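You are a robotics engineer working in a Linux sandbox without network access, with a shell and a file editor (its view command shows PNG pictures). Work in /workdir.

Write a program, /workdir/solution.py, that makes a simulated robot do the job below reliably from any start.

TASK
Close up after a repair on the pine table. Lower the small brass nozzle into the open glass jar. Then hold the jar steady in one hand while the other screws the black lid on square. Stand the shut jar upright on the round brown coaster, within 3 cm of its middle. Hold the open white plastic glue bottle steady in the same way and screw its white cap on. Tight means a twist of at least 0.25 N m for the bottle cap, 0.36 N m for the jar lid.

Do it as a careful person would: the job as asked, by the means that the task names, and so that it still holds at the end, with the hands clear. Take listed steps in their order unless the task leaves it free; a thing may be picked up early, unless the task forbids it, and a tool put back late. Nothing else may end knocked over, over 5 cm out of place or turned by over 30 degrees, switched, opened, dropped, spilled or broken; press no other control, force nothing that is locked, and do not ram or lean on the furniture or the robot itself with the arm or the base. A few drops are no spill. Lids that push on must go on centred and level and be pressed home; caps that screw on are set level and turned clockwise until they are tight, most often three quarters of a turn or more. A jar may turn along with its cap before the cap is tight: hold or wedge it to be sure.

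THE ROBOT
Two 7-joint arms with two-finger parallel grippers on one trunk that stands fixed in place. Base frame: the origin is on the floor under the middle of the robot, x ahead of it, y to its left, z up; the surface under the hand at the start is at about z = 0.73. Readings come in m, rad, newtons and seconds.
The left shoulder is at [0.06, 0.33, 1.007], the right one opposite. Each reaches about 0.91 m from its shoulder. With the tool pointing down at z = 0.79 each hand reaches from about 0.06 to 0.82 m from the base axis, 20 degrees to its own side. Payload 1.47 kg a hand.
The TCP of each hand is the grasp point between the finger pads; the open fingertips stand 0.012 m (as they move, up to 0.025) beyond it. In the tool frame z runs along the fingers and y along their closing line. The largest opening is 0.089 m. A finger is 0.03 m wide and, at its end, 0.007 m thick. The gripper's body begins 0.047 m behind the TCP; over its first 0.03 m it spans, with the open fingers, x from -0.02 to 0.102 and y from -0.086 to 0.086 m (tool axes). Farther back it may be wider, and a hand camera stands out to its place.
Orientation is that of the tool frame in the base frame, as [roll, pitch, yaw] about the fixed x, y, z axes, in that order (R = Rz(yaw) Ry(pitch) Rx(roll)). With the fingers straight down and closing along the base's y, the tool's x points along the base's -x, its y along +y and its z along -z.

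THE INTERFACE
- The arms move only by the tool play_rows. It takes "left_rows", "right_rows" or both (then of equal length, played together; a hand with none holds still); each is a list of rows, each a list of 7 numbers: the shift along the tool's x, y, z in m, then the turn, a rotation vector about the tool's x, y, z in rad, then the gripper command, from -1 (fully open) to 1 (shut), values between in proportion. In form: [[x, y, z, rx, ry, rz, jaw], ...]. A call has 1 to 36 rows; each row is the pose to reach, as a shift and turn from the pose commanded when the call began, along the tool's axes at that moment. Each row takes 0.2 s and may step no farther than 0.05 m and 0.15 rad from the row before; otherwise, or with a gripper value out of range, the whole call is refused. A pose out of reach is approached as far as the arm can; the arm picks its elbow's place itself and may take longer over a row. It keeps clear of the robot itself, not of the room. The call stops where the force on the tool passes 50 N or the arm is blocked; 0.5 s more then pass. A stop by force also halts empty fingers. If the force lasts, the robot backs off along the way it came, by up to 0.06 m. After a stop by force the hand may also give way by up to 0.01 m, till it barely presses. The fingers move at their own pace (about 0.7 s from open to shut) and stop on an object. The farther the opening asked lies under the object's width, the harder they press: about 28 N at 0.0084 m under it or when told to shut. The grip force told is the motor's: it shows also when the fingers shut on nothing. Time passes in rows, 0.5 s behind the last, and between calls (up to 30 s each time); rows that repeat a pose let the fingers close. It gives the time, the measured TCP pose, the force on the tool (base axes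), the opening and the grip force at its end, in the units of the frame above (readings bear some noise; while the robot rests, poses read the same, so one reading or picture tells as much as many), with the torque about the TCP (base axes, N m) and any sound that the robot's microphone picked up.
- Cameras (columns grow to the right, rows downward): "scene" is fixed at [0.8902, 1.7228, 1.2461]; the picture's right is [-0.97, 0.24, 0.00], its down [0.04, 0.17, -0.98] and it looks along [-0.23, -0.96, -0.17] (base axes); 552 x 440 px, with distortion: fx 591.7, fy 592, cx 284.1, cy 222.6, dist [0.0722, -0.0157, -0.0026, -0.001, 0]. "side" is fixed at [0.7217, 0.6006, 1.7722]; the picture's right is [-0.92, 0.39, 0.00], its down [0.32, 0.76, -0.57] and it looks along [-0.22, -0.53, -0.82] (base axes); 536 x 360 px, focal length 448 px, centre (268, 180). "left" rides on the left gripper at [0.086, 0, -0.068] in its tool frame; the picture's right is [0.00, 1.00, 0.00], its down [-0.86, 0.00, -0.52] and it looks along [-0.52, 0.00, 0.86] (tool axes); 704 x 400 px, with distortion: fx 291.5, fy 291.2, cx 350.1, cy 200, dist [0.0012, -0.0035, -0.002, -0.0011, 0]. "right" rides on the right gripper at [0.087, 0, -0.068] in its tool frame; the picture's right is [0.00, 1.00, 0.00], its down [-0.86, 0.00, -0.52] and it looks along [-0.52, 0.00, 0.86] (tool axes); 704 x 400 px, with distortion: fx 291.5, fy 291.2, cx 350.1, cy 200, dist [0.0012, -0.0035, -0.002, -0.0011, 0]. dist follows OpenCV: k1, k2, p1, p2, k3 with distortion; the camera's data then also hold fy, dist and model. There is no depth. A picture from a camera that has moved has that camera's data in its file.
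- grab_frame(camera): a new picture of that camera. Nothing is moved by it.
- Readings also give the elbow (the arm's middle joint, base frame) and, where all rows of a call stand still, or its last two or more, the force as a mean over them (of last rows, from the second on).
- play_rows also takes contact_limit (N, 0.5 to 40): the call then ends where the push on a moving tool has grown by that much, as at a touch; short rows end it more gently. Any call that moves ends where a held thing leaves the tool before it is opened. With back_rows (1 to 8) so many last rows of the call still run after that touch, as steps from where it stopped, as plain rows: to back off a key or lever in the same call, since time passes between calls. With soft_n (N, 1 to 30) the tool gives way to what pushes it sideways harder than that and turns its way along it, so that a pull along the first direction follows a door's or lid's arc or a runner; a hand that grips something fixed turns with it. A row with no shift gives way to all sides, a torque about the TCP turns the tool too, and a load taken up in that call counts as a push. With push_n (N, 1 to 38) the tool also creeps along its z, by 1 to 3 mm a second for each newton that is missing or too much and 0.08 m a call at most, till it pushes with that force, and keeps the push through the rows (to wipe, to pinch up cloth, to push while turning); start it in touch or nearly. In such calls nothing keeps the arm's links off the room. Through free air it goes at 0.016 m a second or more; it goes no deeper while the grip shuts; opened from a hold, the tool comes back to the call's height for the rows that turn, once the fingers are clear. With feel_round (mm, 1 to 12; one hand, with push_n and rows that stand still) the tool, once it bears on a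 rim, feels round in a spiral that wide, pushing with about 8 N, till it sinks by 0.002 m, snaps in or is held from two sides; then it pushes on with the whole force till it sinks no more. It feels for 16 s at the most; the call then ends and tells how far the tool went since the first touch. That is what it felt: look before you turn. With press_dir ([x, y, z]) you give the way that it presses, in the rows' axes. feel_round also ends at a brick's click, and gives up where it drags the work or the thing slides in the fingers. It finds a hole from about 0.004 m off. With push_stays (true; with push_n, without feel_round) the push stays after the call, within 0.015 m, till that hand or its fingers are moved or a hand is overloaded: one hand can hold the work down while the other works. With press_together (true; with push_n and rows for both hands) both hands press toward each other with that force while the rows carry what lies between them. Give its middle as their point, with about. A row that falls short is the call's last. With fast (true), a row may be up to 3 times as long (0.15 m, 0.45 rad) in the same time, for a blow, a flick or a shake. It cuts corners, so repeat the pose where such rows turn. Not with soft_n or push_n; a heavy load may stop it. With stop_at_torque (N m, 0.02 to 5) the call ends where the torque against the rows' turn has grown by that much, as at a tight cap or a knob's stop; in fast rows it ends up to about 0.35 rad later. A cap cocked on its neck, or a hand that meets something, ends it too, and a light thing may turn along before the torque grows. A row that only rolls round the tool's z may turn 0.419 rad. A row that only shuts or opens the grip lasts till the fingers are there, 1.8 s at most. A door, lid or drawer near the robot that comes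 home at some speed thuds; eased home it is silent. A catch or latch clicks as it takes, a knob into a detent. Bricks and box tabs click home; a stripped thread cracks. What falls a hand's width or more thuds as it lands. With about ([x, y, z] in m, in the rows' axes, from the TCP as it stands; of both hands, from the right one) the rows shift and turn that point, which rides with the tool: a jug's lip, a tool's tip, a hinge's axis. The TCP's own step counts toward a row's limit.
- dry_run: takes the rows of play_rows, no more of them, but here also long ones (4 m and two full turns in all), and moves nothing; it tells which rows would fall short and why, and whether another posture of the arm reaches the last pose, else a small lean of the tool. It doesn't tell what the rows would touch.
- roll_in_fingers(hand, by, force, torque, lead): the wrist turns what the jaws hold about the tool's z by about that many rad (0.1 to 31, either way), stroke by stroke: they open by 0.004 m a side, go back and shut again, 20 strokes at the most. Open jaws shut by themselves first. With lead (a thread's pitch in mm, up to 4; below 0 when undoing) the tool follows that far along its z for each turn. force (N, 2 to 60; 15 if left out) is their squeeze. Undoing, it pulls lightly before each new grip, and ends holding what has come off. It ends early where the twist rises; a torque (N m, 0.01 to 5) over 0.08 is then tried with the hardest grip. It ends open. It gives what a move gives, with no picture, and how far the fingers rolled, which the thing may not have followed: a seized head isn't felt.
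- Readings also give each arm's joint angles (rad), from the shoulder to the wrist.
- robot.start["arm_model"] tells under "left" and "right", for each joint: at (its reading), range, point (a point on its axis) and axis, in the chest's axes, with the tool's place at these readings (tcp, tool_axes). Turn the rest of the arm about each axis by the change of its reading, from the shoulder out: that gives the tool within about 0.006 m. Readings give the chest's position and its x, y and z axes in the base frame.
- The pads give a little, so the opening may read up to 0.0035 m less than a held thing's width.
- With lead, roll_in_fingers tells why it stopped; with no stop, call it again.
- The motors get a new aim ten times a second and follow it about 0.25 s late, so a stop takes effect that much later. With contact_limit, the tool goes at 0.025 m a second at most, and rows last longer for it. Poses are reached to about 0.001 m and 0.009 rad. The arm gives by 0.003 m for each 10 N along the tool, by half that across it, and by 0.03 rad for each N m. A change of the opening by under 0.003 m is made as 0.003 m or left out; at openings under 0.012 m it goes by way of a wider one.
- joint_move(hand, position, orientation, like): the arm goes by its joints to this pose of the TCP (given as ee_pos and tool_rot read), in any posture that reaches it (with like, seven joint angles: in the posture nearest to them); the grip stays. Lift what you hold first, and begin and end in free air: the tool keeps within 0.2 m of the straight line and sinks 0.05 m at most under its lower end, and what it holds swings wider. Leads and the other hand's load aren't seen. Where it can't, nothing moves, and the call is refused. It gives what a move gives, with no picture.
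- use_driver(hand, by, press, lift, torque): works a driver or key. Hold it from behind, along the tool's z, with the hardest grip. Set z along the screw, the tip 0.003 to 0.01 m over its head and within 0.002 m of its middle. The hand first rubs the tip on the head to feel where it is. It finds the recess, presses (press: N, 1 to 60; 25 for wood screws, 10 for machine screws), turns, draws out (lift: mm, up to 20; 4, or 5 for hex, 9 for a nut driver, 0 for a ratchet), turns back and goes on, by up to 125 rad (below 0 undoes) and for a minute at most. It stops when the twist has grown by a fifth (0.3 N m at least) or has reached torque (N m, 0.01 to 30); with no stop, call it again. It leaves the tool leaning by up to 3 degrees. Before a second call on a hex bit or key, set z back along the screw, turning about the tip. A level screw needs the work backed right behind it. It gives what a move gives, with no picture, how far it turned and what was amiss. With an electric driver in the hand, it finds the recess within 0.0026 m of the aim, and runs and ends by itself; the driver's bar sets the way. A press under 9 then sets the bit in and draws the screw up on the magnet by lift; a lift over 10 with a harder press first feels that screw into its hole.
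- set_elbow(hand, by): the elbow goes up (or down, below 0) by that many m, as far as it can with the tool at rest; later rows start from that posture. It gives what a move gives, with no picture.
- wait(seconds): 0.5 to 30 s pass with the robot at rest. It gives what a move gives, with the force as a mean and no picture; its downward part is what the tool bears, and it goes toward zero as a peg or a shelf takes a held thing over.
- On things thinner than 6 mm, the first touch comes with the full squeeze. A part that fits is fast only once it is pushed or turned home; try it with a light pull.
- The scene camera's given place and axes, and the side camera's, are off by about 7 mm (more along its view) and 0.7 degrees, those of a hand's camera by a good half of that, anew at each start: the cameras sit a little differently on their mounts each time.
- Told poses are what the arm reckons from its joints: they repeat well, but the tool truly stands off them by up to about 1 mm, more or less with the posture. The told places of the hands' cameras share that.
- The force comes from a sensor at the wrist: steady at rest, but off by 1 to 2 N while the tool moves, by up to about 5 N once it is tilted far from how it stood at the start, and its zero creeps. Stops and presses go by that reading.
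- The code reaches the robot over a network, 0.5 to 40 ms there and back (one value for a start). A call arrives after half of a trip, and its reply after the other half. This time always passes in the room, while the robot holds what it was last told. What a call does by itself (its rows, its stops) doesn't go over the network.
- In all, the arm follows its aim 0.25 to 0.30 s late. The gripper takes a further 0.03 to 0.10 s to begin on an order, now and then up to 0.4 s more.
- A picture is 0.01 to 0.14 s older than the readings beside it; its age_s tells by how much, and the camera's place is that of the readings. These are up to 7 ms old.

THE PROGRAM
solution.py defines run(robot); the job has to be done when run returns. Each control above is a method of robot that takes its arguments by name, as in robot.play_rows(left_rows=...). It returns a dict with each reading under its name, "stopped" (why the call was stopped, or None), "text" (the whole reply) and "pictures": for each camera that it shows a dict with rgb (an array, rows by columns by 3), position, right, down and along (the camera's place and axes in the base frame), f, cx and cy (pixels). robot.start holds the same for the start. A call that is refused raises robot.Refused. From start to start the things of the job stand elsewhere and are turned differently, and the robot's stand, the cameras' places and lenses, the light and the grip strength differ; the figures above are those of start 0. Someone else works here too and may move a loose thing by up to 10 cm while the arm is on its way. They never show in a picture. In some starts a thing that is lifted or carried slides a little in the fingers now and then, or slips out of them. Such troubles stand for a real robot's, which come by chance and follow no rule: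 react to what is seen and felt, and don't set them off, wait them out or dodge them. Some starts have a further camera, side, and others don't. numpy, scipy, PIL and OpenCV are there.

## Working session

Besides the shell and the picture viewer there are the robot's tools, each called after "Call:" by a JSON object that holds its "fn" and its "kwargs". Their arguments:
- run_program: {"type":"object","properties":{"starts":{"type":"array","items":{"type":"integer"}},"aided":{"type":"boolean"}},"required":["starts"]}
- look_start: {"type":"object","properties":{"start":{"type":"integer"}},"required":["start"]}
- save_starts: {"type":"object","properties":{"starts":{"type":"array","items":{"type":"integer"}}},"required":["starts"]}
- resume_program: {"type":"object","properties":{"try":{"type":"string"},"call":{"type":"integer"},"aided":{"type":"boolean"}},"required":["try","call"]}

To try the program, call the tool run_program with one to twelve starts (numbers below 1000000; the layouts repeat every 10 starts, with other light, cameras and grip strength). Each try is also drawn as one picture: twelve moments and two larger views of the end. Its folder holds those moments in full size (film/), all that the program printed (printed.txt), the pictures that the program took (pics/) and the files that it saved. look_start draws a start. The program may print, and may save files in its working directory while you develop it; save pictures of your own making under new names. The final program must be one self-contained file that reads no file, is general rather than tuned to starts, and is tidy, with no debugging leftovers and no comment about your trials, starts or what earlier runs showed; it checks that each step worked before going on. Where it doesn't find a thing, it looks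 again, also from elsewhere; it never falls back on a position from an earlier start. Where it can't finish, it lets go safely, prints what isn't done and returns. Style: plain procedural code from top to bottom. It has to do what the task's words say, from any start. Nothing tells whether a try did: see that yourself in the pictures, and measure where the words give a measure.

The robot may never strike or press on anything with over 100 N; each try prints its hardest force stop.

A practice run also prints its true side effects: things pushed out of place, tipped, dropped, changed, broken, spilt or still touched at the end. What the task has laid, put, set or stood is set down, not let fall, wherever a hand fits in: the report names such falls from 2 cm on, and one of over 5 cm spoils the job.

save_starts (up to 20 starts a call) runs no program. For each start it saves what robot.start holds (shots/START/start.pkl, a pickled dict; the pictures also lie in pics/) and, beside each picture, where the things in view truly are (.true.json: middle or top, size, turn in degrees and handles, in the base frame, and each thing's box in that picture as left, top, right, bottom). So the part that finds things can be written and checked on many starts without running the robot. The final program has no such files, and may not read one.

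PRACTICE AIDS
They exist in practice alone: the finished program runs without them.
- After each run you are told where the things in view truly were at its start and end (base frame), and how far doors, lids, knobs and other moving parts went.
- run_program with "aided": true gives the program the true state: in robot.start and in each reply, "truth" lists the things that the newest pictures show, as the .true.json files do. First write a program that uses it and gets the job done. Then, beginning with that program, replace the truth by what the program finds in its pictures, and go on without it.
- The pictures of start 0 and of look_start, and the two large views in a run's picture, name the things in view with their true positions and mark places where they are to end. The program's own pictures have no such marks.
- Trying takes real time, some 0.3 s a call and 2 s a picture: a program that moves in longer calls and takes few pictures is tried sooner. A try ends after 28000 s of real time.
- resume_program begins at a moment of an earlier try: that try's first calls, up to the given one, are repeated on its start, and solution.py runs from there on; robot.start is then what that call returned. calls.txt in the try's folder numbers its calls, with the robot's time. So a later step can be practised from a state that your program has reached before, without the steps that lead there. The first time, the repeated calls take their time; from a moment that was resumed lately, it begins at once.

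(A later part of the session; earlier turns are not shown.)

```bash
cd /workdir && cat src/1_head.py src/2_kin.py src/3_plan.py
```

```text
"""Close up after a repair: nozzle into the jar, lid on, jar onto the coaster, cap on the glue bottle.

One hand holds a vessel from the side while the other screws from above.
Things are found with the hand cameras, and every arm movement is first checked against a model of
the robot, the room and the things. Lengths are in m, angles in rad, places in the base frame.
"""
import math
from types import SimpleNamespace

import cv2
import numpy as np
from scipy.optimize import least_squares
from scipy.spatial.transform import Rotation

TABLE = 0.73
COASTER_TOP = 0.008
UP = np.array([0.0, 0.0, 1.0])
HANDS = ("left", "right")
OTHER = {"left": "right", "right": "left"}
FULL_OPENING = 0.089
HEADINGS = np.radians(np.arange(0, 360, 15))

# The outline of each thing as upright cylinders: (radius, top above its foot).
SHAPES = {
    "nozzle": [(0.012, 0.013), (0.007, 0.042)],
    "lying nozzle": [(0.022, 0.022)],
    "jar": [(0.033, 0.080), (0.028, 0.101)],
    "shut jar": [(0.033, 0.080), (0.029, 0.104)],
    "lying jar": [(0.062, 0.066)],
    "lid": [(0.028, 0.015)],
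    "bottle": [(0.026, 0.118), (0.019, 0.141)],
    "shut bottle": [(0.026, 0.118), (0.019, 0.145)],
    "cap": [(0.0185, 0.016)],
    "coaster": [(0.065, COASTER_TOP)],
}
# For things that have fallen over: what they are upright, how far they are tipped, and how high their middle is
# when they stand and when they lie.
LYING = {"lying nozzle": ("nozzle", 1.76, 0.021, 0.009), "lying jar": ("shut jar", 1.58, 0.049, 0.032)}

# How wide each thing is where it is gripped, and how high the fingertips stay when it is taken from above.
WIDTHS = {"nozzle": 0.014, "jar": 0.066, "lid": 0.056, "bottle": 0.052, "cap": 0.037}
PINCH_HEIGHTS = {"nozzle": 0.022, "lid": 0.002, "cap": 0.002}
# For each vessel: its closure, the heights of its rim, of its thread's start and of the hands that may hold it,
# and the twist at which it is tight (N m).
VESSELS = {
    "jar": SimpleNamespace(closure="lid", rim=0.098, seat=0.089, holds=(0.059,), twist=0.36),
    "bottle": SimpleNamespace(closure="cap", rim=0.138, seat=0.129, holds=(0.062, 0.080), twist=0.25),
}

# The right arm at zero joint angles as capsules, from its shoulder: (link, one end, other end, radius).
LINK_CAPSULES = [
    (0, (0, 0, -0.25), (0, 0, -0.10), 0.052),
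    (1, (0, 0, -0.10), (0, 0, 0), 0.050),
    (1, (0, -0.015, 0), (0, 0.03, 0), 0.052),
    (2, (0, 0.03, 0), (0, 0.082, 0), 0.050),
    (2, (0, 0.082, 0), (0, 0.072, 0.09), 0.046),
    (2, (0, 0.072, 0.09), (0, 0, 0.15), 0.046),
    (2, (0, 0, 0.13), (0, 0, 0.19), 0.048),
    (3, (0, 0, 0.19), (0, 0, 0.25), 0.048),
    (3, (0, 0.01, 0.25), (0.0525, 0.025, 0.293), 0.049),
    (3, (0.0525, 0.025, 0.293), (0.0525, -0.02, 0.293), 0.049),
    (4, (0.0525, -0.02, 0.293), (0.0525, -0.08, 0.293), 0.047),
    (4, (0.0525, -0.08, 0.293), (-0.02, -0.06, 0.36), 0.044),
    (4, (-0.02, -0.06, 0.36), (-0.025, 0, 0.38), 0.044),
    (4, (-0.025, 0, 0.38), (-0.025, 0, 0.46), 0.043),
    (5, (-0.025, 0, 0.46), (-0.025, 0, 0.49), 0.042),
    (5, (-0.025, 0, 0.49), (-0.025, -0.07, 0.56), 0.030),
    (5, (-0.025, -0.072, 0.56), (-0.025, -0.068, 0.6355), 0.034),
    (6, (-0.025, -0.04, 0.6355), (-0.025, 0.022, 0.6355), 0.042),
    (6, (-0.025, 0, 0.6355), (-0.101, 0, 0.6355), 0.041),
    (6, (-0.101, 0, 0.6355), (-0.101, 0, 0.73), 0.040),
]
LINK_MARGIN = 0.008

# One half of the gripper's body, its camera and its side box as balls in the tool frame: (x, y, z, radius).
HAND_BALLS = [
    (-0.008, 0.014, -0.062, 0.016), (-0.008, 0.039, -0.062, 0.016),
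    (0.017, 0.014, -0.062, 0.016), (0.017, 0.039, -0.062, 0.016),
    (0.004, 0.010, -0.088, 0.031), (0.004, 0.026, -0.088, 0.030),
    (0.001, 0.019, -0.115, 0.035), (0.0, 0.012, -0.142, 0.039),
    (-0.049, 0.009, -0.090, 0.010), (-0.049, 0.009, -0.114, 0.010), (-0.038, 0.008, -0.093, 0.012),
    (0.094, 0.005, -0.083, 0.018), (0.070, 0.0, -0.103, 0.009), (0.052, 0.0, -0.115, 0.009),
]
GRIPPER, FINGER, LOAD = 7, 8, 9


class Setback(Exception):
    """A step did not work, and may be tried again."""


# ---------------------------------------------------------------- kinematics

def turn_z(angle):
    c, s = math.cos(angle), math.sin(angle)
    return np.array([[c, -s, 0], [s, c, 0], [0, 0, 1]])


def turn_y(angle):
    return Rotation.from_rotvec([0, angle, 0]).as_matrix()


def tool_frame(heading, lean=0.0):
    """Fingers down, with the camera on the side away from the heading, then leant toward the heading."""
    return turn_z(heading) @ turn_y(-lean) @ np.diag([-1.0, 1.0, -1.0])


def on_table(xy, height=0.0):
    return np.array([xy[0], xy[1], TABLE + height])


def laid_down(kind, points):
    """Points of an upright thing as they are when it lies with its top along x."""
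    _, tipped, standing, lying = LYING[kind]
    return (points - standing * UP) @ turn_y(tipped).T + lying * UP


def fingertip(opening):
    """How far the fingertips stand beyond the TCP; they swing forward as they close."""
    return math.sqrt(0.055 ** 2 - (opening / 2 - 0.009) ** 2) - 0.030


def link_frames(arm, joints):
    """For each set of joint angles, how each link is turned and shifted from where it is at zero angles."""
    joints = np.atleast_2d(joints)
    turns, shifts = [np.tile(np.eye(3), (len(joints), 1, 1))], [np.zeros((len(joints), 3))]
    for axis, point, angle in zip(arm.axes, arm.points, joints.T):
        step = Rotation.from_rotvec(angle[:, None] * axis).as_matrix()
        shifts.append(shifts[-1] + (turns[-1] @ (point - step @ point)[..., None])[..., 0])
        turns.append(turns[-1] @ step)
    return np.stack(turns, 1), np.stack(shifts, 1)


def carried(turns, shifts, points):
    return (turns @ points[..., None])[..., 0] + shifts


def make_arm(start, hand):
    model, chest = start["arm_model"][hand], np.array(start["chest position"])
    axes = np.array(model["axis"]) / np.linalg.norm(model["axis"], axis=1, keepdims=True)
    told = SimpleNamespace(axes=axes, points=model["point"] + chest)
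    (turns,), (shifts,) = link_frames(told, -np.array(model["at"]))
    arm = SimpleNamespace(axes=carried(turns[:7], 0, axes), points=carried(turns[:7], shifts[:7], told.points),
                          tcp=turns[7] @ (model["tcp"] + chest) + shifts[7], limits=np.array(model["range"]).T,
                          tool=Rotation.from_matrix(turns[7] @ np.array(model["tool_axes"]).T).as_matrix())
    mirror = np.array([1, 1 if hand == "right" else -1, 1])
    balls = np.array([[*(centre * mirror + arm.points[0]), radius + LINK_MARGIN, link]
                      for link, a, b, radius in LINK_CAPSULES
                      for centre in np.linspace(a, b, int(math.dist(a, b) / 0.04) + 2)])
    arm.centres, arm.radii, arm.links = balls[:, :3], balls[:, 3], balls[:, 4].astype(int)
    return arm


def forward(arm, joints):
    """The TCP's places, the tool's frames and the Jacobians."""
    turns, shifts = link_frames(arm, joints)
    tcp = turns[:, 7] @ arm.tcp + shifts[:, 7]
    axes = carried(turns[:, :7], 0, arm.axes)
    levers = tcp[:, None] - carried(turns[:, :7], shifts[:, :7], arm.points)
    return tcp, turns[:, 7] @ arm.tool, np.concatenate([np.cross(axes, levers), axes], 2).transpose(0, 2, 1)


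def inverse(arm, places, frames, seeds, steps=30):
    """Joint angles for each pose, reached from its seed by least joint motion, and which of them are good."""
    joints = np.atleast_2d(seeds).astype(float)
    for _ in range(steps):
        tcp, tool, jacobian = forward(arm, joints)
        twist = Rotation.from_matrix(frames @ tool.transpose(0, 2, 1)).as_rotvec()
        error = np.concatenate([places - tcp, twist], 1)
        if np.abs(error).max() < 2e-5:
            break
        across = jacobian.transpose(0, 2, 1)
        change = (across @ np.linalg.solve(jacobian @ across + 1e-4 * np.eye(6), error[..., None]))[..., 0]
        change *= 0.4 / np.maximum(0.4, np.abs(change).max(1, keepdims=True))
        joints = np.clip(joints + change, *arm.limits)
    return joints, np.abs(error).max(1) < 5e-4


def follow(arm, joints, places, frames):
    """The joint angles along straight moves to the poses, as play_rows makes them, and how far each goes well."""
    tcp, tool, _ = forward(arm, joints)
    twist = Rotation.from_matrix(frames @ tool.transpose(0, 2, 1)).as_rotvec()
    distance, angle = np.linalg.norm(places - tcp, axis=1).max(), np.linalg.norm(twist, axis=1).max()
    count = math.ceil(max(distance / 0.03, angle / 0.2, 1))
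    track, good = [np.atleast_2d(joints)], [np.ones(len(tcp), bool)]
    for part in np.arange(1, count + 1) / count:
        frame = Rotation.from_rotvec(part * twist).as_matrix() @ tool
        step, reached = inverse(arm, tcp + part * (places - tcp), frame, track[-1], 6)
        good.append(good[-1] & reached & (np.abs(step - track[-1]).max(1) < 0.4))
        track.append(step)
    return np.stack(track[1:], 1), np.stack(good[1:], 1)


def droop(arm, joints):
    """How far the elbow hangs below the wrist; joint_move lifts an elbow that hangs low, to a place of its own."""
    turns, shifts = link_frames(arm, joints)
    return (carried(turns[:, 5], shifts[:, 5], arm.points[5]) - carried(turns[:, 3], shifts[:, 3], arm.points[3]))[:, 2]


def strain(arm, joints):
    """A cost that grows near joint limits, near singular postures and with a low elbow."""
    spare = np.minimum(joints - arm.limits[0], arm.limits[1] - joints).min(1)
    weakest, low = np.linalg.svd(forward(arm, joints)[2], compute_uv=False)[:, -1], droop(arm, joints)
    return (6 * np.maximum(0, 0.4 - spare) + 30 * np.maximum(0, 0.09 - weakest) + 10 * np.maximum(0, low - 0.08)
            + 100 * ((spare < 0.08) | (low > 0.16)))


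# ---------------------------------------------------------------- clearance

def hand_balls(opening, load):
    """The gripper at this opening, and what it carries, in the tool frame: (x, y, z, radius, part)."""
    pad, tip = opening / 2, fingertip(opening)
    joint = np.array([0, pad + 0.012, tip - 0.044, 0.008])
    knuckle = np.array([0, 0.049 + 0.37 * opening, -0.041 - 0.27 * opening, 0.008])
    finger = [(x, pad + 0.004, tip - 0.004, 0.004) for x in (-0.012, 0, 0.012)]
    finger += [(x, pad + 0.006, tip - back, 0.007) for x in (-0.009, 0.009) for back in (0.016, 0.030)]
    finger += [joint + (x, 0, 0, 0) for x in (-0.007, 0.007)]
    finger += [joint + part * (knuckle - joint) for part in (0.35, 0.7, 1)] + [(knuckle + (0, 0.05, -0.08, 0.008)) / 2]
    half = np.array([[*ball, GRIPPER] for ball in HAND_BALLS] + [[*ball, FINGER] for ball in finger])
    return np.concatenate([half, half * (1, -1, 1, 1, 1), load])


def robot_balls(cell, hand, joints, opening=None, load=None):
    """Centres, radii and part numbers of the balls that stand for one arm."""
    arm = cell.arms[hand]
    tool = hand_balls(cell.now[hand + "_opening"] if opening is None else opening,
                      cell.loads[hand] if load is None else load)
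    turns, shifts = link_frames(arm, joints)
    links = np.concatenate([arm.links, np.full(len(tool), 7)])
    rest = np.concatenate([arm.centres, tool[:, :3] @ arm.tool.T + arm.tcp])
    return (carried(turns[:, links], shifts[:, links], rest), np.concatenate([arm.radii, tool[:, 3]]),
            np.concatenate([arm.links, tool[:, 4].astype(int)]))


def outside(*offsets):
    """The signed distance to a box, from the distances beyond each of its pairs of faces."""
    return np.sqrt(sum(np.maximum(offset, 0) ** 2 for offset in offsets)) + np.minimum(np.max(offsets, 0), 0)


def box_gaps(points, middle, axes, half):
    return outside(*(np.abs(points @ axis - middle @ axis) - size for axis, size in zip(axes.T, half)))


def ball_gaps(centres, radii, others, other_radii):
    """For each ball, the gap to the nearest of the others."""
    centres, others = centres.astype(np.float32), others.astype(np.float32)
    gaps = -2 * others @ np.swapaxes(centres, -1, -2)
    gaps += (centres ** 2).sum(-1)[..., None, :] + 1e-6
    gaps += (others ** 2).sum(-1)[..., None]
    np.sqrt(gaps, out=gaps)
    gaps -= other_radii[:, None].astype(np.float32)
    return gaps.min(-2) - radii


def clearance(cell, hand, joints, opening=None, load=None, target=None):
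    """The smallest gap between the arm and anything else, for each posture.

    With a target, that thing is left out, and the fingers and the load may come down to the table.
    """
    centres, radii, parts = robot_balls(cell, hand, joints, opening, load)
    partner = robot_balls(cell, OTHER[hand], joints_of(cell, OTHER[hand]))
    gaps = np.where(parts > 1, centres[..., 2] - TABLE, 1.0)
    if target:
        gaps = gaps + 0.05 * (parts >= FINGER)
    for box in cell.room.boxes:
        gaps = np.minimum(gaps, np.where(parts > 1, box_gaps(centres, *box), 1.0))
    for name, thing in cell.things.items():
        if name != target:
            across = np.hypot(centres[..., 0] - thing.foot[0], centres[..., 1] - thing.foot[1])
            for radius, top in SHAPES[thing.kind]:
                gaps = np.minimum(gaps, outside(across - radius, centres[..., 2] - thing.foot[2] - top))
    gaps = (gaps - radii).min(1)
    for outer, inner in ((parts >= GRIPPER, parts <= 4), ((parts == 5) | (parts == 6), parts <= 2)):
        own = ball_gaps(centres[:, outer], radii[outer], centres[:, inner], radii[inner])
        gaps = np.minimum(gaps, own.min(1) + LINK_MARGIN)
    mine, theirs = (parts < LOAD if target else parts >= 0), (partner[2] < LOAD if target else partner[2] >= 0)
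    return np.minimum(gaps, ball_gaps(centres[:, mine], radii[mine], partner[0][0, theirs], partner[1][theirs]).min(1))


def joints_of(cell, hand):
    return np.array(cell.now[hand + "_joint angles"])


# ---------------------------------------------------------------- planning

LEVERS = np.array([0.7, 0.7, 0.5, 0.55, 0.27, 0.27, 0.11])
WORK_GAP = 0.003
TRAVEL_GAP = 0.02
TRAVEL_HEIGHT = 0.15
NO_LOAD = np.zeros((0, 5))


def postures(cell, hand, poses, approach=(), like=None, tries=600, **scene):
    """Clear postures for the given poses (place, frame, cost), the best first; those like the given one are favoured.

    The approach lists straight steps back from the pose, each as (against the fingers' direction, upward).
    Each option holds the places and the joint angles at the pose and after each of these steps.
    """
    arm, like = cell.arms[hand], joints_of(cell, hand) if like is None else like
    places, frames, costs = (np.array(column) for column in zip(*poses))
    index = np.arange(max(tries, 5 * len(poses))) % len(poses)
    seeds = np.where(cell.random.random((len(index), 1)) < 0.3, like + cell.random.normal(0, 0.6, (len(index), 7)),
                     0.8 * cell.random.uniform(*arm.limits, (len(index), 7)))
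    seeds[:len(poses)] = like
    joints, good = inverse(arm, places[index], frames[index], np.clip(seeds, *arm.limits))
    good &= strain(arm, joints) < 50
    if not good.any():
        return []
    joints, index = joints[good, None], index[good]
    stops, gaps = places[index, None], clearance(cell, hand, joints[:, 0], **scene)
    for back, rise in approach:
        if gaps.max() <= WORK_GAP:
            return []
        joints, index, stops, gaps = (column[gaps > WORK_GAP] for column in (joints, index, stops, gaps))
        goal = stops[:, -1] - back * frames[index, :, 2] * (1, 1, 0) + rise * UP
        track, good = follow(arm, joints[:, -1], goal, frames[index])
        gaps = np.minimum(gaps, clearance(cell, hand, track.reshape(-1, 7), **scene).reshape(len(track), -1).min(1))
        gaps[~good[:, -1] | (strain(arm, track[:, -1]) > 50)] = 0
        joints, stops = np.concatenate([joints, track[:, -1:]], 1), np.concatenate([stops, goal[:, None]], 1)
    total = (costs[index] + (strain(arm, joints[:, 0]) + strain(arm, joints[:, -1])) / 2
             + 150 * np.maximum(0, 0.018 - gaps) + swing(joints[:, -1], like) / 2)
    options = []
    for k in np.argsort(total):
        if gaps[k] > WORK_GAP and all(o.index != index[k] or swing(o.joints[0], joints[k, 0]) > 0.3 for o in options):
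            options.append(SimpleNamespace(hand=hand, index=index[k], frame=frames[index[k]], stops=stops[k],
                                           joints=joints[k], cost=total[k]))
    return options


def swing(a, b):
    """How far two postures lie apart."""
    return np.linalg.norm((a - b) * LEVERS ** 0.5, axis=-1)


def at_ease(cell, hand):
    """The arm's posture at the start, with the wrist rolled as it is now."""
    return np.append(cell.robot.start[hand + "_joint angles"][:6], joints_of(cell, hand)[6])


def changed(record, **changes):
    return SimpleNamespace(**{**vars(record), **changes})


def without(cell, *names):
    """The cell as it would be with these things taken off the table."""
    return changed(cell, things={name: thing for name, thing in cell.things.items() if name not in names})


def as_if(cell, hand, joints, opening):
    """The cell as it would be with an arm in another posture."""
    return changed(cell, now={**cell.now, hand + "_joint angles": joints, hand + "_opening": opening})


def footing(cell, places):
    """How far inside the table's edges, and away from the laptop and the lamp's corner, these places lie."""
    inside, *beside = (box_gaps(places, middle, axes, half[:2])
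                       for middle, axes, half in (cell.room.table, cell.room.laptop, cell.room.corner))
    return np.minimum(-inside, np.minimum(*beside))


def between(a, b, step=0.02):
    """Postures from a to b, so close that no part of the arm moves farther than the step between two."""
    return np.linspace(a, b, math.ceil(np.abs(b - a) @ LEVERS / step) + 2)


def free_route(cell, hand, goal, rounds):
    """Postures to pass on a way through free air, well above the things; None where none is found."""
    arm, start = cell.arms[hand], joints_of(cell, hand)

    def measure(joints):
        centres, radii, parts = robot_balls(cell, hand, joints)
        height = (centres[..., 2] - radii)[:, parts > 2].min(1) - TABLE
        return np.stack([clearance(cell, hand, joints) - TRAVEL_GAP, (height - TRAVEL_HEIGHT) / 4,
                         (0.15 - droop(arm, joints)) / 4], 1)

    ends = np.array([start, goal])
    slack = np.minimum(measure(ends), 0) - 0.002

    def clear(a, b):
        path = between(a, b)
        away = np.abs(path[:, None] - ends) @ LEVERS
        needed = np.minimum((slack + 0.01 * np.maximum(0, away - 0.3)[..., None]).min(1), 0)
        return all((measure(path[part]) >= needed[part]).all() for part in (slice(None, None, 6), slice(None)))

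    def branch(tree, k):
        return [tree[k][0]] + (branch(tree, tree[k][1]) if k else [])

    route, trees = [start, goal] if clear(start, goal) else None, ([(start, 0)], [(goal, 0)])
    for count in range(0 if route else rounds):
        mine, theirs = trees[count % 2], trees[1 - count % 2]
        new = np.clip(start + cell.random.random() * (goal - start) + cell.random.normal(0, 0.3 + count / rounds, 7),
                      arm.limits[0] + 0.1, arm.limits[1] - 0.1)
        near = int(np.argmin([np.abs(node - new) @ LEVERS for node, _ in mine]))
        new = mine[near][0] + (new - mine[near][0]) * min(1, 0.7 / (np.abs(new - mine[near][0]) @ LEVERS))
        if clear(mine[near][0], new):
            mine.append((new, near))
            far = int(np.argmin([np.abs(node - new) @ LEVERS for node, _ in theirs]))
            if clear(new, theirs[far][0]):
                route = branch(mine, len(mine) - 1)[::-1] + branch(theirs, far)
                route = route[::-1] if count % 2 else route
                break
    if route is None:
        return None
    short = [0]
    while short[-1] < len(route) - 1:
        short.append(next((k for k in range(len(route) - 1, short[-1] + 1, -1) if clear(route[short[-1]], route[k])),
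                          short[-1] + 1))
    return [stop for a, b in zip(short, short[1:]) for stop in split_swing(arm, route[a], route[b])]


def split_swing(arm, a, b):
    """Cuts a joint move into pieces whose tool paths joint_move accepts."""
    tcp = forward(arm, np.linspace(a, b, 15))[0]
    bulge = np.linalg.norm(tcp - np.linspace(tcp[0], tcp[-1], 15), axis=1).max()
    if bulge < 0.12 and tcp[:, 2].min() > min(tcp[0, 2], tcp[-1, 2]) - 0.03:
        return [b]
    return split_swing(arm, a, (a + b) / 2) + split_swing(arm, (a + b) / 2, b)


def carry_route(cell, hand, start, goal, load, opening, rounds):
    """Postures that carry a load over the bare table without tipping it more than need be; None where none is found."""
    arm, middle = cell.arms[hand], load[:, :3].mean(0)
    tcp, tool, _ = forward(arm, np.array([start, goal]))
    first, last = tcp + tool @ middle
    upward = tool.transpose(0, 2, 1) @ UP
    bends = (first + last) / 2 + np.linspace(0, 0.2, 400)[:, None] * cell.random.normal(0, 1, (400, 3))
    height = max(first[2], last[2])
    bends[:, 2] = np.clip(bends[:, 2], height, height + 0.1 * (height > TABLE + 0.13))
    ways = np.concatenate([np.linspace(first, bends, 15, axis=1), np.linspace(bends, last, 15, axis=1)], 1)
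    lengths = np.linalg.norm(np.diff(ways, axis=1), axis=2).sum(1)
    ranked = bends[np.argsort(lengths + 30 * np.maximum(0, 0.06 - footing(cell, ways)).mean(1))]
    for count in range(rounds):
        bend = ranked[cell.random.integers(1 + 3 * count)]
        legs = np.array([math.dist(first, bend), math.dist(bend, last)]) + 1e-6
        pieces = math.ceil(max(legs.sum() / 0.1, np.abs(goal - start).max() / 0.4, 1))
        part = np.linspace(0, 1, pieces + 1)[:, None]
        places = np.hstack([np.interp(part, [0, legs[0] / legs.sum(), 1], axis) for axis in zip(first, bend, last)])
        seeds = start + part * (goal - start) + np.sin(math.pi * part) * cell.random.normal(0, 0.06 * min(count, 6), 7)
        frames = forward(arm, seeds)[1]
        tipped = carried(frames, 0, upward[0] + part * (upward[1] - upward[0]))
        axes = np.cross(tipped, UP)
        sines = np.linalg.norm(axes, axis=1, keepdims=True) + 1e-9
        frames = Rotation.from_rotvec(axes / sines * np.arctan2(sines, tipped[:, 2:])).as_matrix() @ frames
        stops, good = inverse(arm, places - frames @ middle, frames, np.clip(seeds, *arm.limits), 12)
        if not good.all() or np.abs(np.diff(stops, axis=0)).max() > 0.7 or strain(arm, stops[1:]).max() > 50:
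            continue
        path = np.concatenate([between(a, b) for a, b in zip(stops, stops[1:])])
        tcp, tool, _ = forward(arm, path)
        gaps = clearance(cell, hand, path, load=load, opening=opening)
        tilts = np.arccos(np.clip(tool @ upward[0] @ UP, -1, 1))
        sag = min(first[2], last[2]) - (tcp + tool @ middle)[:, 2].min()
        if tilts.max() < tilts[-1] + 0.1 and sag < 0.01 and gaps.min() > min(0.012, gaps[0], gaps[-1]) - 0.002:
            return list(stops[1:])
    return None
```

```bash
cd /workdir && cat src/4_move.py src/5_see.py
```

```text
# ---------------------------------------------------------------- moving

def attempt(action, cell, *arguments):
    """Carries out an action; False after a setback."""
    try:
        action(cell, *arguments)
    except (Setback, cell.robot.Refused) as setback:
        print(f"Setback: {setback}.")
        return False
    return True


def note(cell, reply):
    cell.now.update(reply)
    return reply


def pose_of(cell, hand):
    return np.array(cell.now[hand + "_ee_pos"]), Rotation.from_euler("xyz", cell.now[hand + "_tool_rot"]).as_matrix()


def check_load(cell, hand):
    name = cell.held[hand]
    if name and (cell.now[hand + "_opening"] < WIDTHS[name] / 2 or "left the tool" in (cell.now["stopped"] or "")):
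        here, tool = pose_of(cell, hand)
        below = on_table(here + tool @ cell.loads[hand][:, :3].mean(0))
        cell.things[name] = SimpleNamespace(kind=kinds_of(cell)[name][0], foot=below, turn=0.0)
        cell.held[hand], cell.loads[hand] = None, NO_LOAD
        raise Setback(f"the {name} slipped out of the {hand} hand")


def play(cell, hand, steps, **options):
    """Plays rows (shift and turn in the tool's axes) with the grip as it is."""
    jaw = float(np.clip(1 - 2 * cell.grips[hand] / FULL_OPENING, -1, 1))
    rows = [[*map(float, step), jaw] for step in steps]
    reply = note(cell, cell.robot.play_rows(**{hand + "_rows": rows}, **options))
    check_load(cell, hand)
    return reply


def set_grip(cell, hand, opening):
    """Asks for an opening, waits for the fingers and returns the opening that they have."""
    cell.grips[hand] = opening
    for _ in range(3):
        reply = play(cell, hand, np.zeros((3, 6)))
        over = reply[hand + "_opening"] - opening
        if not reply["stopped"] and (abs(over) < 0.002 or (over > 0 and reply[hand + "_gripper_force"] > 15)):
            break
    return reply[hand + "_opening"]


def slide(cell, hand, place, frame=None, step=0.025, **options):
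    """Moves the tool straight to a pose; returns why it was stopped, or None."""
    here, tool = pose_of(cell, hand)
    twist = np.zeros(3) if frame is None else Rotation.from_matrix(tool.T @ frame).as_rotvec()
    change = np.concatenate([tool.T @ (place - here), twist])
    count = min(36, math.ceil(max(np.linalg.norm(change[:3]) / step, np.linalg.norm(twist) / 0.12, 1)))
    return play(cell, hand, np.arange(1, count + 1)[:, None] / count * change, **options)["stopped"]


def slide_to(cell, hand, place, frame=None, **options):
    """A straight move that has to arrive."""
    for _ in range(2):
        stopped = slide(cell, hand, place, frame, **options)
        short = math.dist(pose_of(cell, hand)[0], place)
        if stopped:
            break
        if short < 0.004:
            return
    raise Setback(f"the {hand} hand stayed {short:.3f} m short of its aim ({stopped or 'no stop was told'})")


def settle(cell, hand, place, frame):
    """Takes out what is left of the pose's error."""
    for _ in range(3):
        here, tool = pose_of(cell, hand)
        if math.dist(here, place) < 0.0004 and Rotation.from_matrix(tool.T @ frame).magnitude() < 0.005:
            return
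        slide_to(cell, hand, place, frame)


def touch_down(cell, hand, place, frame, beyond=0.0):
    """Goes down to a place, or so far beyond, unless the tool touches first; returns its height above the place."""
    above = pose_of(cell, hand)[0][2] - place[2]
    for _ in range(4):
        before = above
        stopped = above > 0.015 and slide(cell, hand, place + 0.01 * UP, frame, step=0.005, contact_limit=5)
        stopped = stopped or slide(cell, hand, place - beyond * UP, frame, step=0.002, contact_limit=4)
        above = pose_of(cell, hand)[0][2] - place[2]
        if not stopped or above < 0.002 or before - above < 0.0015:
            break
    return above


def lift_clear(cell, hand):
    """Takes a hand that is among the things up, straight or at a slant, as far as the arm stays clear of the room."""
    arm, (here, tool), joints = cell.arms[hand], pose_of(cell, hand), joints_of(cell, hand)
    bare = without(cell, *cell.things)
    if here[2] > TABLE + 0.135 and clearance(cell, hand, joints)[0] >= min(0, clearance(bare, hand, joints)[0]):
        return
    inward = (arm.points[0] - here) * (1, 1, 0) / np.linalg.norm((arm.points[0] - here)[:2])
    slants = np.array([(0, 0, 0), (0.02, 0, 0), (-0.02, 0, 0), (0.05, 0, 0), (0, 0.03, 0), (0, -0.03, 0)])
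    goals = on_table(here, max(0.19, here[2] - TABLE + 0.03)) + slants @ (inward, np.cross(UP, inward), UP)
    track, good = follow(arm, np.tile(joints, (len(goals), 1)), goals, np.tile(tool, (len(goals), 1, 1)))
    gaps = clearance(cell, hand, track.reshape(-1, 7)).reshape(good.shape)
    room = clearance(bare, hand, np.vstack([joints, *track]), target="table")
    parts = np.cumprod(good & (room[1:] > min(room[0], 0) - 0.001).reshape(good.shape), axis=1).mean(1)
    best = np.argmax(np.minimum(gaps, 0.003).mean(1) + 0.01 * parts - 1e-4 * np.arange(len(goals)))
    slide(cell, hand, here + parts[best] * (goals[best] - here), contact_limit=15)


def pass_through(cell, hand, route):
    """Goes through the postures; False where the robot refuses one or takes another in its place."""
    for count, joints in enumerate(route, 1):
        (tcp,), (tool,), _ = forward(cell.arms[hand], joints)
        try:
            reply = note(cell, cell.robot.joint_move(hand=hand, position=tcp.tolist(), like=joints.tolist(),
                                                     orientation=Rotation.from_matrix(tool).as_euler("xyz").tolist()))
        except cell.robot.Refused:
            return False
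        check_load(cell, hand)
        if reply["stopped"]:
            raise Setback(f"the {hand} arm was stopped on its way ({reply['stopped']})")
        if np.abs(joints_of(cell, hand) - joints).max() > 0.25:
            planned, taken = robot_balls(cell, hand, np.array([joints, joints_of(cell, hand)]))[0]
            if count < len(route) or np.abs(planned - taken).max() > 0.04:
                return False
    return True


def travel(cell, options, detour=True):
    """Goes to the outer end of the best option that has a route, if need be by way of parking; returns that option."""
    if not options:
        raise Setback("no clear posture was found")
    hand = options[0].hand
    if not cell.held[hand]:
        lift_clear(cell, hand)
    for rounds, count in ((0, 1), (40, 4), (250, 3)):
        for option in options[:count]:
            if cell.held[hand]:
                route = carry_route(cell, hand, joints_of(cell, hand), option.joints[-1], cell.loads[hand],
                                    cell.now[hand + "_opening"], 12 + rounds // 8)
            else:
                route = free_route(cell, hand, option.joints[-1], rounds)
            if route and pass_through(cell, hand, route):
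                return option
    if cell.held[hand] or not detour:
        raise Setback(f"no clear way was found for the {hand} arm")
    park(cell, hand)
    return travel(cell, options, detour=False)


def park(cell, hand):
    """Takes the hand out of the other's way, up on its own side."""
    side = 1 if hand == "left" else -1
    if cell.parked[hand] is not None and np.abs(cell.parked[hand] - joints_of(cell, hand)).max() < 0.02:
        return
    poses = [(on_table((x, side * y), 0.31), tool_frame(heading), 8 * (0.45 - y) + 5 * (x - 0.3))
             for x in (0.3, 0.38) for y in (0.45, 0.38, 0.31, 0.24) for heading in HEADINGS[::3]]
    travel(cell, postures(cell, hand, poses, like=at_ease(cell, hand), tries=300), detour=False)
    cell.parked[hand] = joints_of(cell, hand)


def park_both(cell):
    """Parks both hands, the higher one first unless the other is in its way."""
    higher, lower = sorted(HANDS, key=lambda hand: -cell.now[hand + "_ee_pos"][2])
    attempt(park, cell, higher)
    park(cell, lower)
    park(cell, higher)


# ---------------------------------------------------------------- finding things in pictures

RED, PALE, WHITE, WOOD, PINE, NAVY, BRASS = range(7)
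ALL_ROUND, FAR_SIDE, NEAR_SIDE, BELOW = (-2, 2), (0.2, 2), (-2, -0.2), (-2, 0.3)
DOUBT = 0.3  # a score counts this share of unseen edges against a find


def rings(*profile):
    """Points on upright circles, each given as (radius, height)."""
    return np.array([turn_z(heading) @ (radius, 0, height) for radius, height in profile for heading in HEADINGS])


def corners(half):
    return np.array([(x, y, z) for x in (-1, 1) for y in (-1, 1) for z in (-1, 1)]) * half


def edge(points, colour, contrast, count=32, side=ALL_ROUND, line=False):
    """The outline of a convex part, with this much more of a colour inside than outside.

    The side picks a stretch of it by how far it faces away from the camera; a line differs from both its sides.
    """
    return SimpleNamespace(points=points, colour=colour, contrast=contrast, count=count, side=side, line=line)


STEM, HEXAGON = rings((0.0078, 0.015), (0.0078, 0.032), (0.003, 0.042)), rings((0.0105, 0), (0.0105, 0.012))
BOTTLE_BODY = rings((0.026, 0.003), (0.026, 0.108), (0.018, 0.120))
COASTER_SLAB = corners((0.048, 0.048, 0.004)) + 0.004 * UP
TABLE_HALF, LAPTOP_HALF = np.array([0.365, 0.45, 0]), np.array([0.128, 0.183, 0.008])
EDGES = {
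    "jar": [edge(rings((0.0262, 0.082)), RED, -0.3, 36, line=True)],
    "shut jar": [edge(rings((0.028, 0.087), (0.028, 0.102)), RED, -0.6)],
    "lid": [edge(rings((0.0274, 0), (0.0274, 0.014)), RED, -0.8), edge(rings((0.027, 0.015)), WOOD, -0.25, 20)],
    "bottle": [edge(rings((0.015, 0.138)), PALE, -0.8, 32, NEAR_SIDE),
               edge(rings((0.015, 0.121)), RED, -0.4, 24, FAR_SIDE),
               edge(rings((0.016, 0.138)), WHITE, 0.5, 24, FAR_SIDE), edge(BOTTLE_BODY, WHITE, 0.5, 28, BELOW)],
    "shut bottle": [edge(rings((0.0185, 0.142)), WHITE, 0.5, 24, FAR_SIDE), edge(BOTTLE_BODY, WHITE, 0.5, 32, BELOW)],
    "cap": [edge(rings((0.0185, 0), (0.0185, 0.017)), PALE, 0.8)],
    "nozzle": [edge(STEM, NAVY, 0.2, 20), edge(HEXAGON, BRASS, 0.05, 8)],
    "lying nozzle": [edge(laid_down("lying nozzle", STEM), NAVY, 0.2, 20),
                     edge(laid_down("lying nozzle", corners((0, 0.006, 0.006)) + (-0.0104, 0, 0.006)), BRASS, 0.05, 12)],
    "lying jar": [edge(laid_down("lying jar", rings((0.031, 0.004), (0.031, 0.055))), BRASS, 0.05),
                  edge(laid_down("lying jar", rings((0.028, 0.087), (0.028, 0.102))), RED, -0.6, 24)],
    "coaster": [edge(COASTER_SLAB, PINE, -0.15), edge(COASTER_SLAB, RED, -0.2, 12)],
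    "table": [edge(corners(TABLE_HALF), PINE, 0.25, 160)],
    "laptop": [edge(corners(LAPTOP_HALF) + 0.008 * UP, WOOD, -0.4, 80)],
}
# The turns that are tried first for things that are not round.
TURNS = {"lying nozzle": HEADINGS[::2], "lying jar": HEADINGS, "coaster": HEADINGS[:6],
         "table": np.arange(-5, 6) * 0.04, "laptop": np.arange(-5, 6) * 0.08}


def pixels(view, points):
    """Columns, rows and depths of points in a view."""
    x, y, depth = np.moveaxis((points - view.place) @ view.axes.T, -1, 0)
    scale = 1 / np.maximum(depth, 0.005)
    return view.focal[0] * x * scale + view.middle[0], view.focal[1] * y * scale + view.middle[1], depth


def robot_parts(cell, camera):
    """The parts of the robot that a camera may see, each as balls (centres, radii)."""
    found = []
    for hand in HANDS:
        (centres,), radii, parts = robot_balls(cell, hand, joints_of(cell, hand))
        here, tool = pose_of(cell, hand)
        groups = parts + 10 * ((parts == FINGER) & ((centres - here) @ tool[:, 1] > 0))
        found += [(centres[groups == group], radii[groups == group])
                  for group in set(groups) - ({5, 6, GRIPPER} if hand == camera else set())]
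    return found


def make_view(cell, camera, picture):
    """A picture free of distortion, as colour planes, with its camera's pose and with where the robot was."""
    focal, middle = (picture["f"], picture.get("fy", picture["f"])), (picture["cx"], picture["cy"])
    lens = np.array([[focal[0], 0, middle[0]], [0, focal[1], middle[1]], [0, 0, 1]])
    rgb = cv2.undistort(picture["rgb"].astype(np.float32) + 6, lens, np.array(picture.get("dist", np.zeros(5)), float))
    red, green, blue = np.moveaxis(np.log(np.where(rgb < 5.5, np.nan, rgb)), -1, 0)
    warmth = red - blue
    planes = [red, blue - np.maximum(warmth, 0), blue - 3 * np.maximum(warmth, 0), warmth, np.maximum(warmth, 0.35),
              np.maximum(-warmth - 0.25, 0), np.maximum(np.minimum(green - red + 0.22, green - blue - 0.15), 0)]
    told = np.array(picture["position"]), np.array([picture[axis] for axis in ("right", "down", "along")])
    view = SimpleNamespace(camera=camera, planes=planes, focal=focal, middle=middle, told=told,
                           robot=robot_parts(cell, camera))
    aim(view, cell.eyes[camera].error if camera in HANDS else np.zeros(6))
    return view


def aim(view, error):
    """Sets a view's place and axes from the told ones and from how the camera sits on its mount."""
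    place, axes = view.told
    view.place, view.axes = place + error[:3] @ axes, Rotation.from_rotvec(error[3:]).as_matrix() @ axes


def take_view(cell, camera):
    return make_view(cell, camera, cell.robot.grab_frame(camera=camera)["pictures"][camera])


def level_of(kind):
    """The height of the edge by which a thing is best known."""
    return EDGES[kind][0].points[:, 2].mean()


def uncluttered(view, kind, clutter=()):
    """The view with blanks for the clutter's convex parts, and for the robot where it may hide this kind of thing."""
    level, hidden = TABLE + level_of(kind), np.zeros_like(view.planes[0])
    circle = rings((1, 0)) @ view.axes
    balls = [(centres[:, None] + (radii[:, None, None] + 0.003) * circle)[centres[:, 2] + radii > level]
             for centres, radii in view.robot]
    for points in balls + list(clutter):
        columns, rows, depths = pixels(view, points.reshape(-1, 3))
        if (depths > 0.01).sum() > 2:
            flat = np.stack([columns, rows], 1)[depths > 0.01]
            cv2.fillConvexPoly(hidden, cv2.convexHull(flat.round().astype(np.int32)), np.nan)
    return changed(view, planes=[plane + hidden for plane in view.planes])


def outline(part, turn, sight):
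    """Evenly spaced points on a part's outline as seen along a line of sight, and their outward directions."""
    points, across = part.points @ turn_z(turn).T, np.cross(sight + (1e-6, 0, 0), UP)
    flat = np.array([across, np.cross(across, sight)])
    flat /= np.linalg.norm(flat, axis=1, keepdims=True)
    hull = cv2.convexHull((1000 * points @ flat.T).astype(np.float32), returnPoints=False)[:, 0]
    loop = points[np.append(hull, hull[0])]
    runs = np.diff(loop, axis=0) @ flat.T
    lengths = np.linalg.norm(runs, axis=1)
    marks = np.interp((np.arange(part.count) + 0.5) / part.count, np.append(0, np.cumsum(lengths)) / lengths.sum(),
                      np.arange(len(loop)))
    k = marks.astype(int)
    normals = runs[k, ::-1] * (1, -1) / lengths[k, None]
    keep = (part.side[0] <= normals[:, 1]) & (normals[:, 1] <= part.side[1])
    return (loop[k] + (marks - k)[:, None] * (loop[k + 1] - loop[k]))[keep], normals[keep] @ flat


def agreement(view, kind, turn, feet, gap):
    """For places close together: how well the view shows a thing's edges there, and what share of them is in sight."""
    middle, total, seen, count = feet.mean(0), np.zeros(len(feet)), np.zeros(len(feet)), 0
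    for part in EDGES[kind]:
        sight = middle + part.points.mean(0) - view.place
        points, normals = outline(part, turn, sight)
        blur = max(gap, 1.3 * np.linalg.norm(sight) / view.focal[0])
        ways = (-blur - 0.002, blur + 0.002, -0.4 * gap, 0.4 * gap) if part.line else (-blur, blur)
        probes = np.concatenate([points + way * normals for way in ways])
        x, y, depth = (np.add.outer(a, b, dtype=np.float32)
                       for a, b in zip(view.axes @ (feet - view.place).T, view.axes @ probes.T))
        depth = np.maximum(depth, 0.005)
        values = cv2.remap(view.planes[part.colour], x / depth * view.focal[0] + view.middle[0],
                           y / depth * view.focal[1] + view.middle[1], cv2.INTER_LINEAR, borderValue=np.nan)
        inner, outer, *line = np.split(values / part.contrast, len(ways), axis=1)
        fits = np.tanh(np.maximum(*line) - np.maximum(inner, outer) if line else inner - outer)
        total, seen, count = total + np.nansum(fits, 1), seen + np.isfinite(fits).sum(1), count + len(points)
    return total / count, seen / count


def best_places(views, kind, centre, span, step, turns, gap, allowed=None):
    """Yields the places on a grid, with their turns, that suit the views best; the views may disagree a little."""
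    ticks = np.arange(-round(span / step), round(span / step) + 1) * step
    feet = centre + np.stack(np.meshgrid(ticks, ticks, [0]), -1)[:, :, 0]
    usable = np.ones(feet.shape[:2], bool) if allowed is None else allowed(feet)
    bands = [slice(band[0], band[-1] + 1) for band in np.array_split(np.arange(len(ticks)), math.ceil(span / 0.05))]
    tiles = [(a, b) for a in bands for b in bands if usable[a, b].any()]
    sums = np.zeros((len(turns), 2, *usable.shape))
    for view in views:
        columns, rows, depths = pixels(view, feet)
        near = (depths > 0) & (np.abs(columns / view.middle[0] - 1) < 1.3) & (np.abs(rows / view.middle[1] - 1) < 1.8)
        for k, turn in enumerate(turns):
            maps = np.zeros_like(sums[k])
            for a, b in (tile for tile in tiles if near[tile].any() or kind == "table"):
                fits = agreement(view, kind, turn, feet[a, b].reshape(-1, 3), gap)
                maps[:, a, b] = np.reshape(fits, maps[:, a, b].shape)
            sums[k] += [cv2.dilate(plane, None, iterations=2) for plane in maps] if len(views) > 1 else maps
    scores = np.where(usable, sums[:, 0] / (sums[:, 1] + DOUBT), -1)
    while True:
        k, a, b = np.unravel_index(np.argmax(scores), scores.shape)
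        away = np.linalg.norm(feet - feet[a, b], axis=2)
        crest = np.maximum(0, scores[k] - scores[k, a, b] + 0.08) * (away < 7.5 * step)
        yield SimpleNamespace(kind=kind, foot=np.tensordot(crest, feet) / crest.sum(), turn=turns[k],
                              score=scores[k, a, b], share=sums[k, 1, a, b])
        scores[:, away < 0.03] = -1


def sharpen(views, found, step):
    """Narrows down a place that was found on a grid with this step; the score is that of the first narrowing."""
    spread = np.diff(TURNS[found.kind][:2])[0] * np.linspace(-2, 2, 5) if found.kind in TURNS else np.zeros(1)
    fits = [found]
    for shrink in (3, 10):
        fits.append(next(best_places(views, found.kind, fits[-1].foot, 7 * step / shrink, step / shrink,
                                     fits[-1].turn + spread / shrink, 2 * step / shrink + 0.0007)))
    return changed(fits[1], foot=fits[2].foot, turn=fits[2].turn)


def confirm(views, found, step):
    """A place measured in each view by itself, with the views' findings pooled."""
    fits = [next(best_places([view], found.kind, found.foot, 0.014, step, [found.turn], step)) for view in views]
    fits = [sharpen([view], fit, step) for view, fit in zip(views, fits)]
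    weights = np.array([max(fit.score, 0) ** 3 * fit.share for fit in fits]) + 1e-9
    share = sum(fit.share for fit in fits)
    return SimpleNamespace(kind=found.kind, foot=np.average([fit.foot for fit in fits], 0, weights), share=share,
                           turn=fits[np.argmax(weights)].turn,
                           score=sum(fit.score * (fit.share + DOUBT) for fit in fits) / (share + DOUBT))


def clutter_for(cell, kind):
    """Convex parts of the scene whose edges would mislead the search for a kind of thing."""
    middle, axes, half = cell.room.screen
    parts = [middle + corners(half) @ axes.T]
    for name, thing in cell.things.items():
        if name == "coaster" and kind == "cap":
            parts.append(thing.foot + 1.15 * COASTER_SLAB @ turn_z(thing.turn).T)
        elif name not in (kind.split()[-1], "coaster"):
            profile = [(radius + 0.002, height) for radius, top in SHAPES[thing.kind] for height in (0, top)]
            parts.append(thing.foot + rings(*profile))
    if level_of(kind) < 0.02:
        middle, axes, half = cell.room.table
        ring = np.array([(1, 1, 0), (1, -1, 0), (-1, -1, 0), (-1, 1, 0), (1, 1, 0)])
        parts += [middle + np.concatenate([np.linspace(a, b, 30) * (half + out) for out in (-0.003, 0.05)]) @ axes.T
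                  for a, b in zip(ring, ring[1:])]
    return parts


def find(cell, views, kinds, centre, span):
    """The likeliest place of a thing on the table within a span of a centre, as one of these kinds, with its score."""
    views = [uncluttered(view, kinds[0], clutter_for(cell, kinds[0])) for view in views]
    step, inset = {"jar": (0.003, 0), "lying jar": (0.007, 0), "coaster": (0.007, 0.025)}.get(kinds[0], (0.004, 0))
    hints = best_places(views, kinds[0], centre, span, step, TURNS.get(kinds[0], [0]), step,
                        lambda feet: footing(cell, feet) > inset)
    hints = [next(hints) for _ in range(3 if span > 0.03 else 1)]
    hints = [hint for hint in hints if hint.score >= hints[0].score - 0.2]
    hints += [next(best_places(views, kind, hint.foot, 0.028, step, TURNS.get(kind, [0]), step))
              for hint in hints for kind in kinds[1:]]
    return max((confirm(views, hint, step) for hint in hints), key=lambda found: found.score)
```

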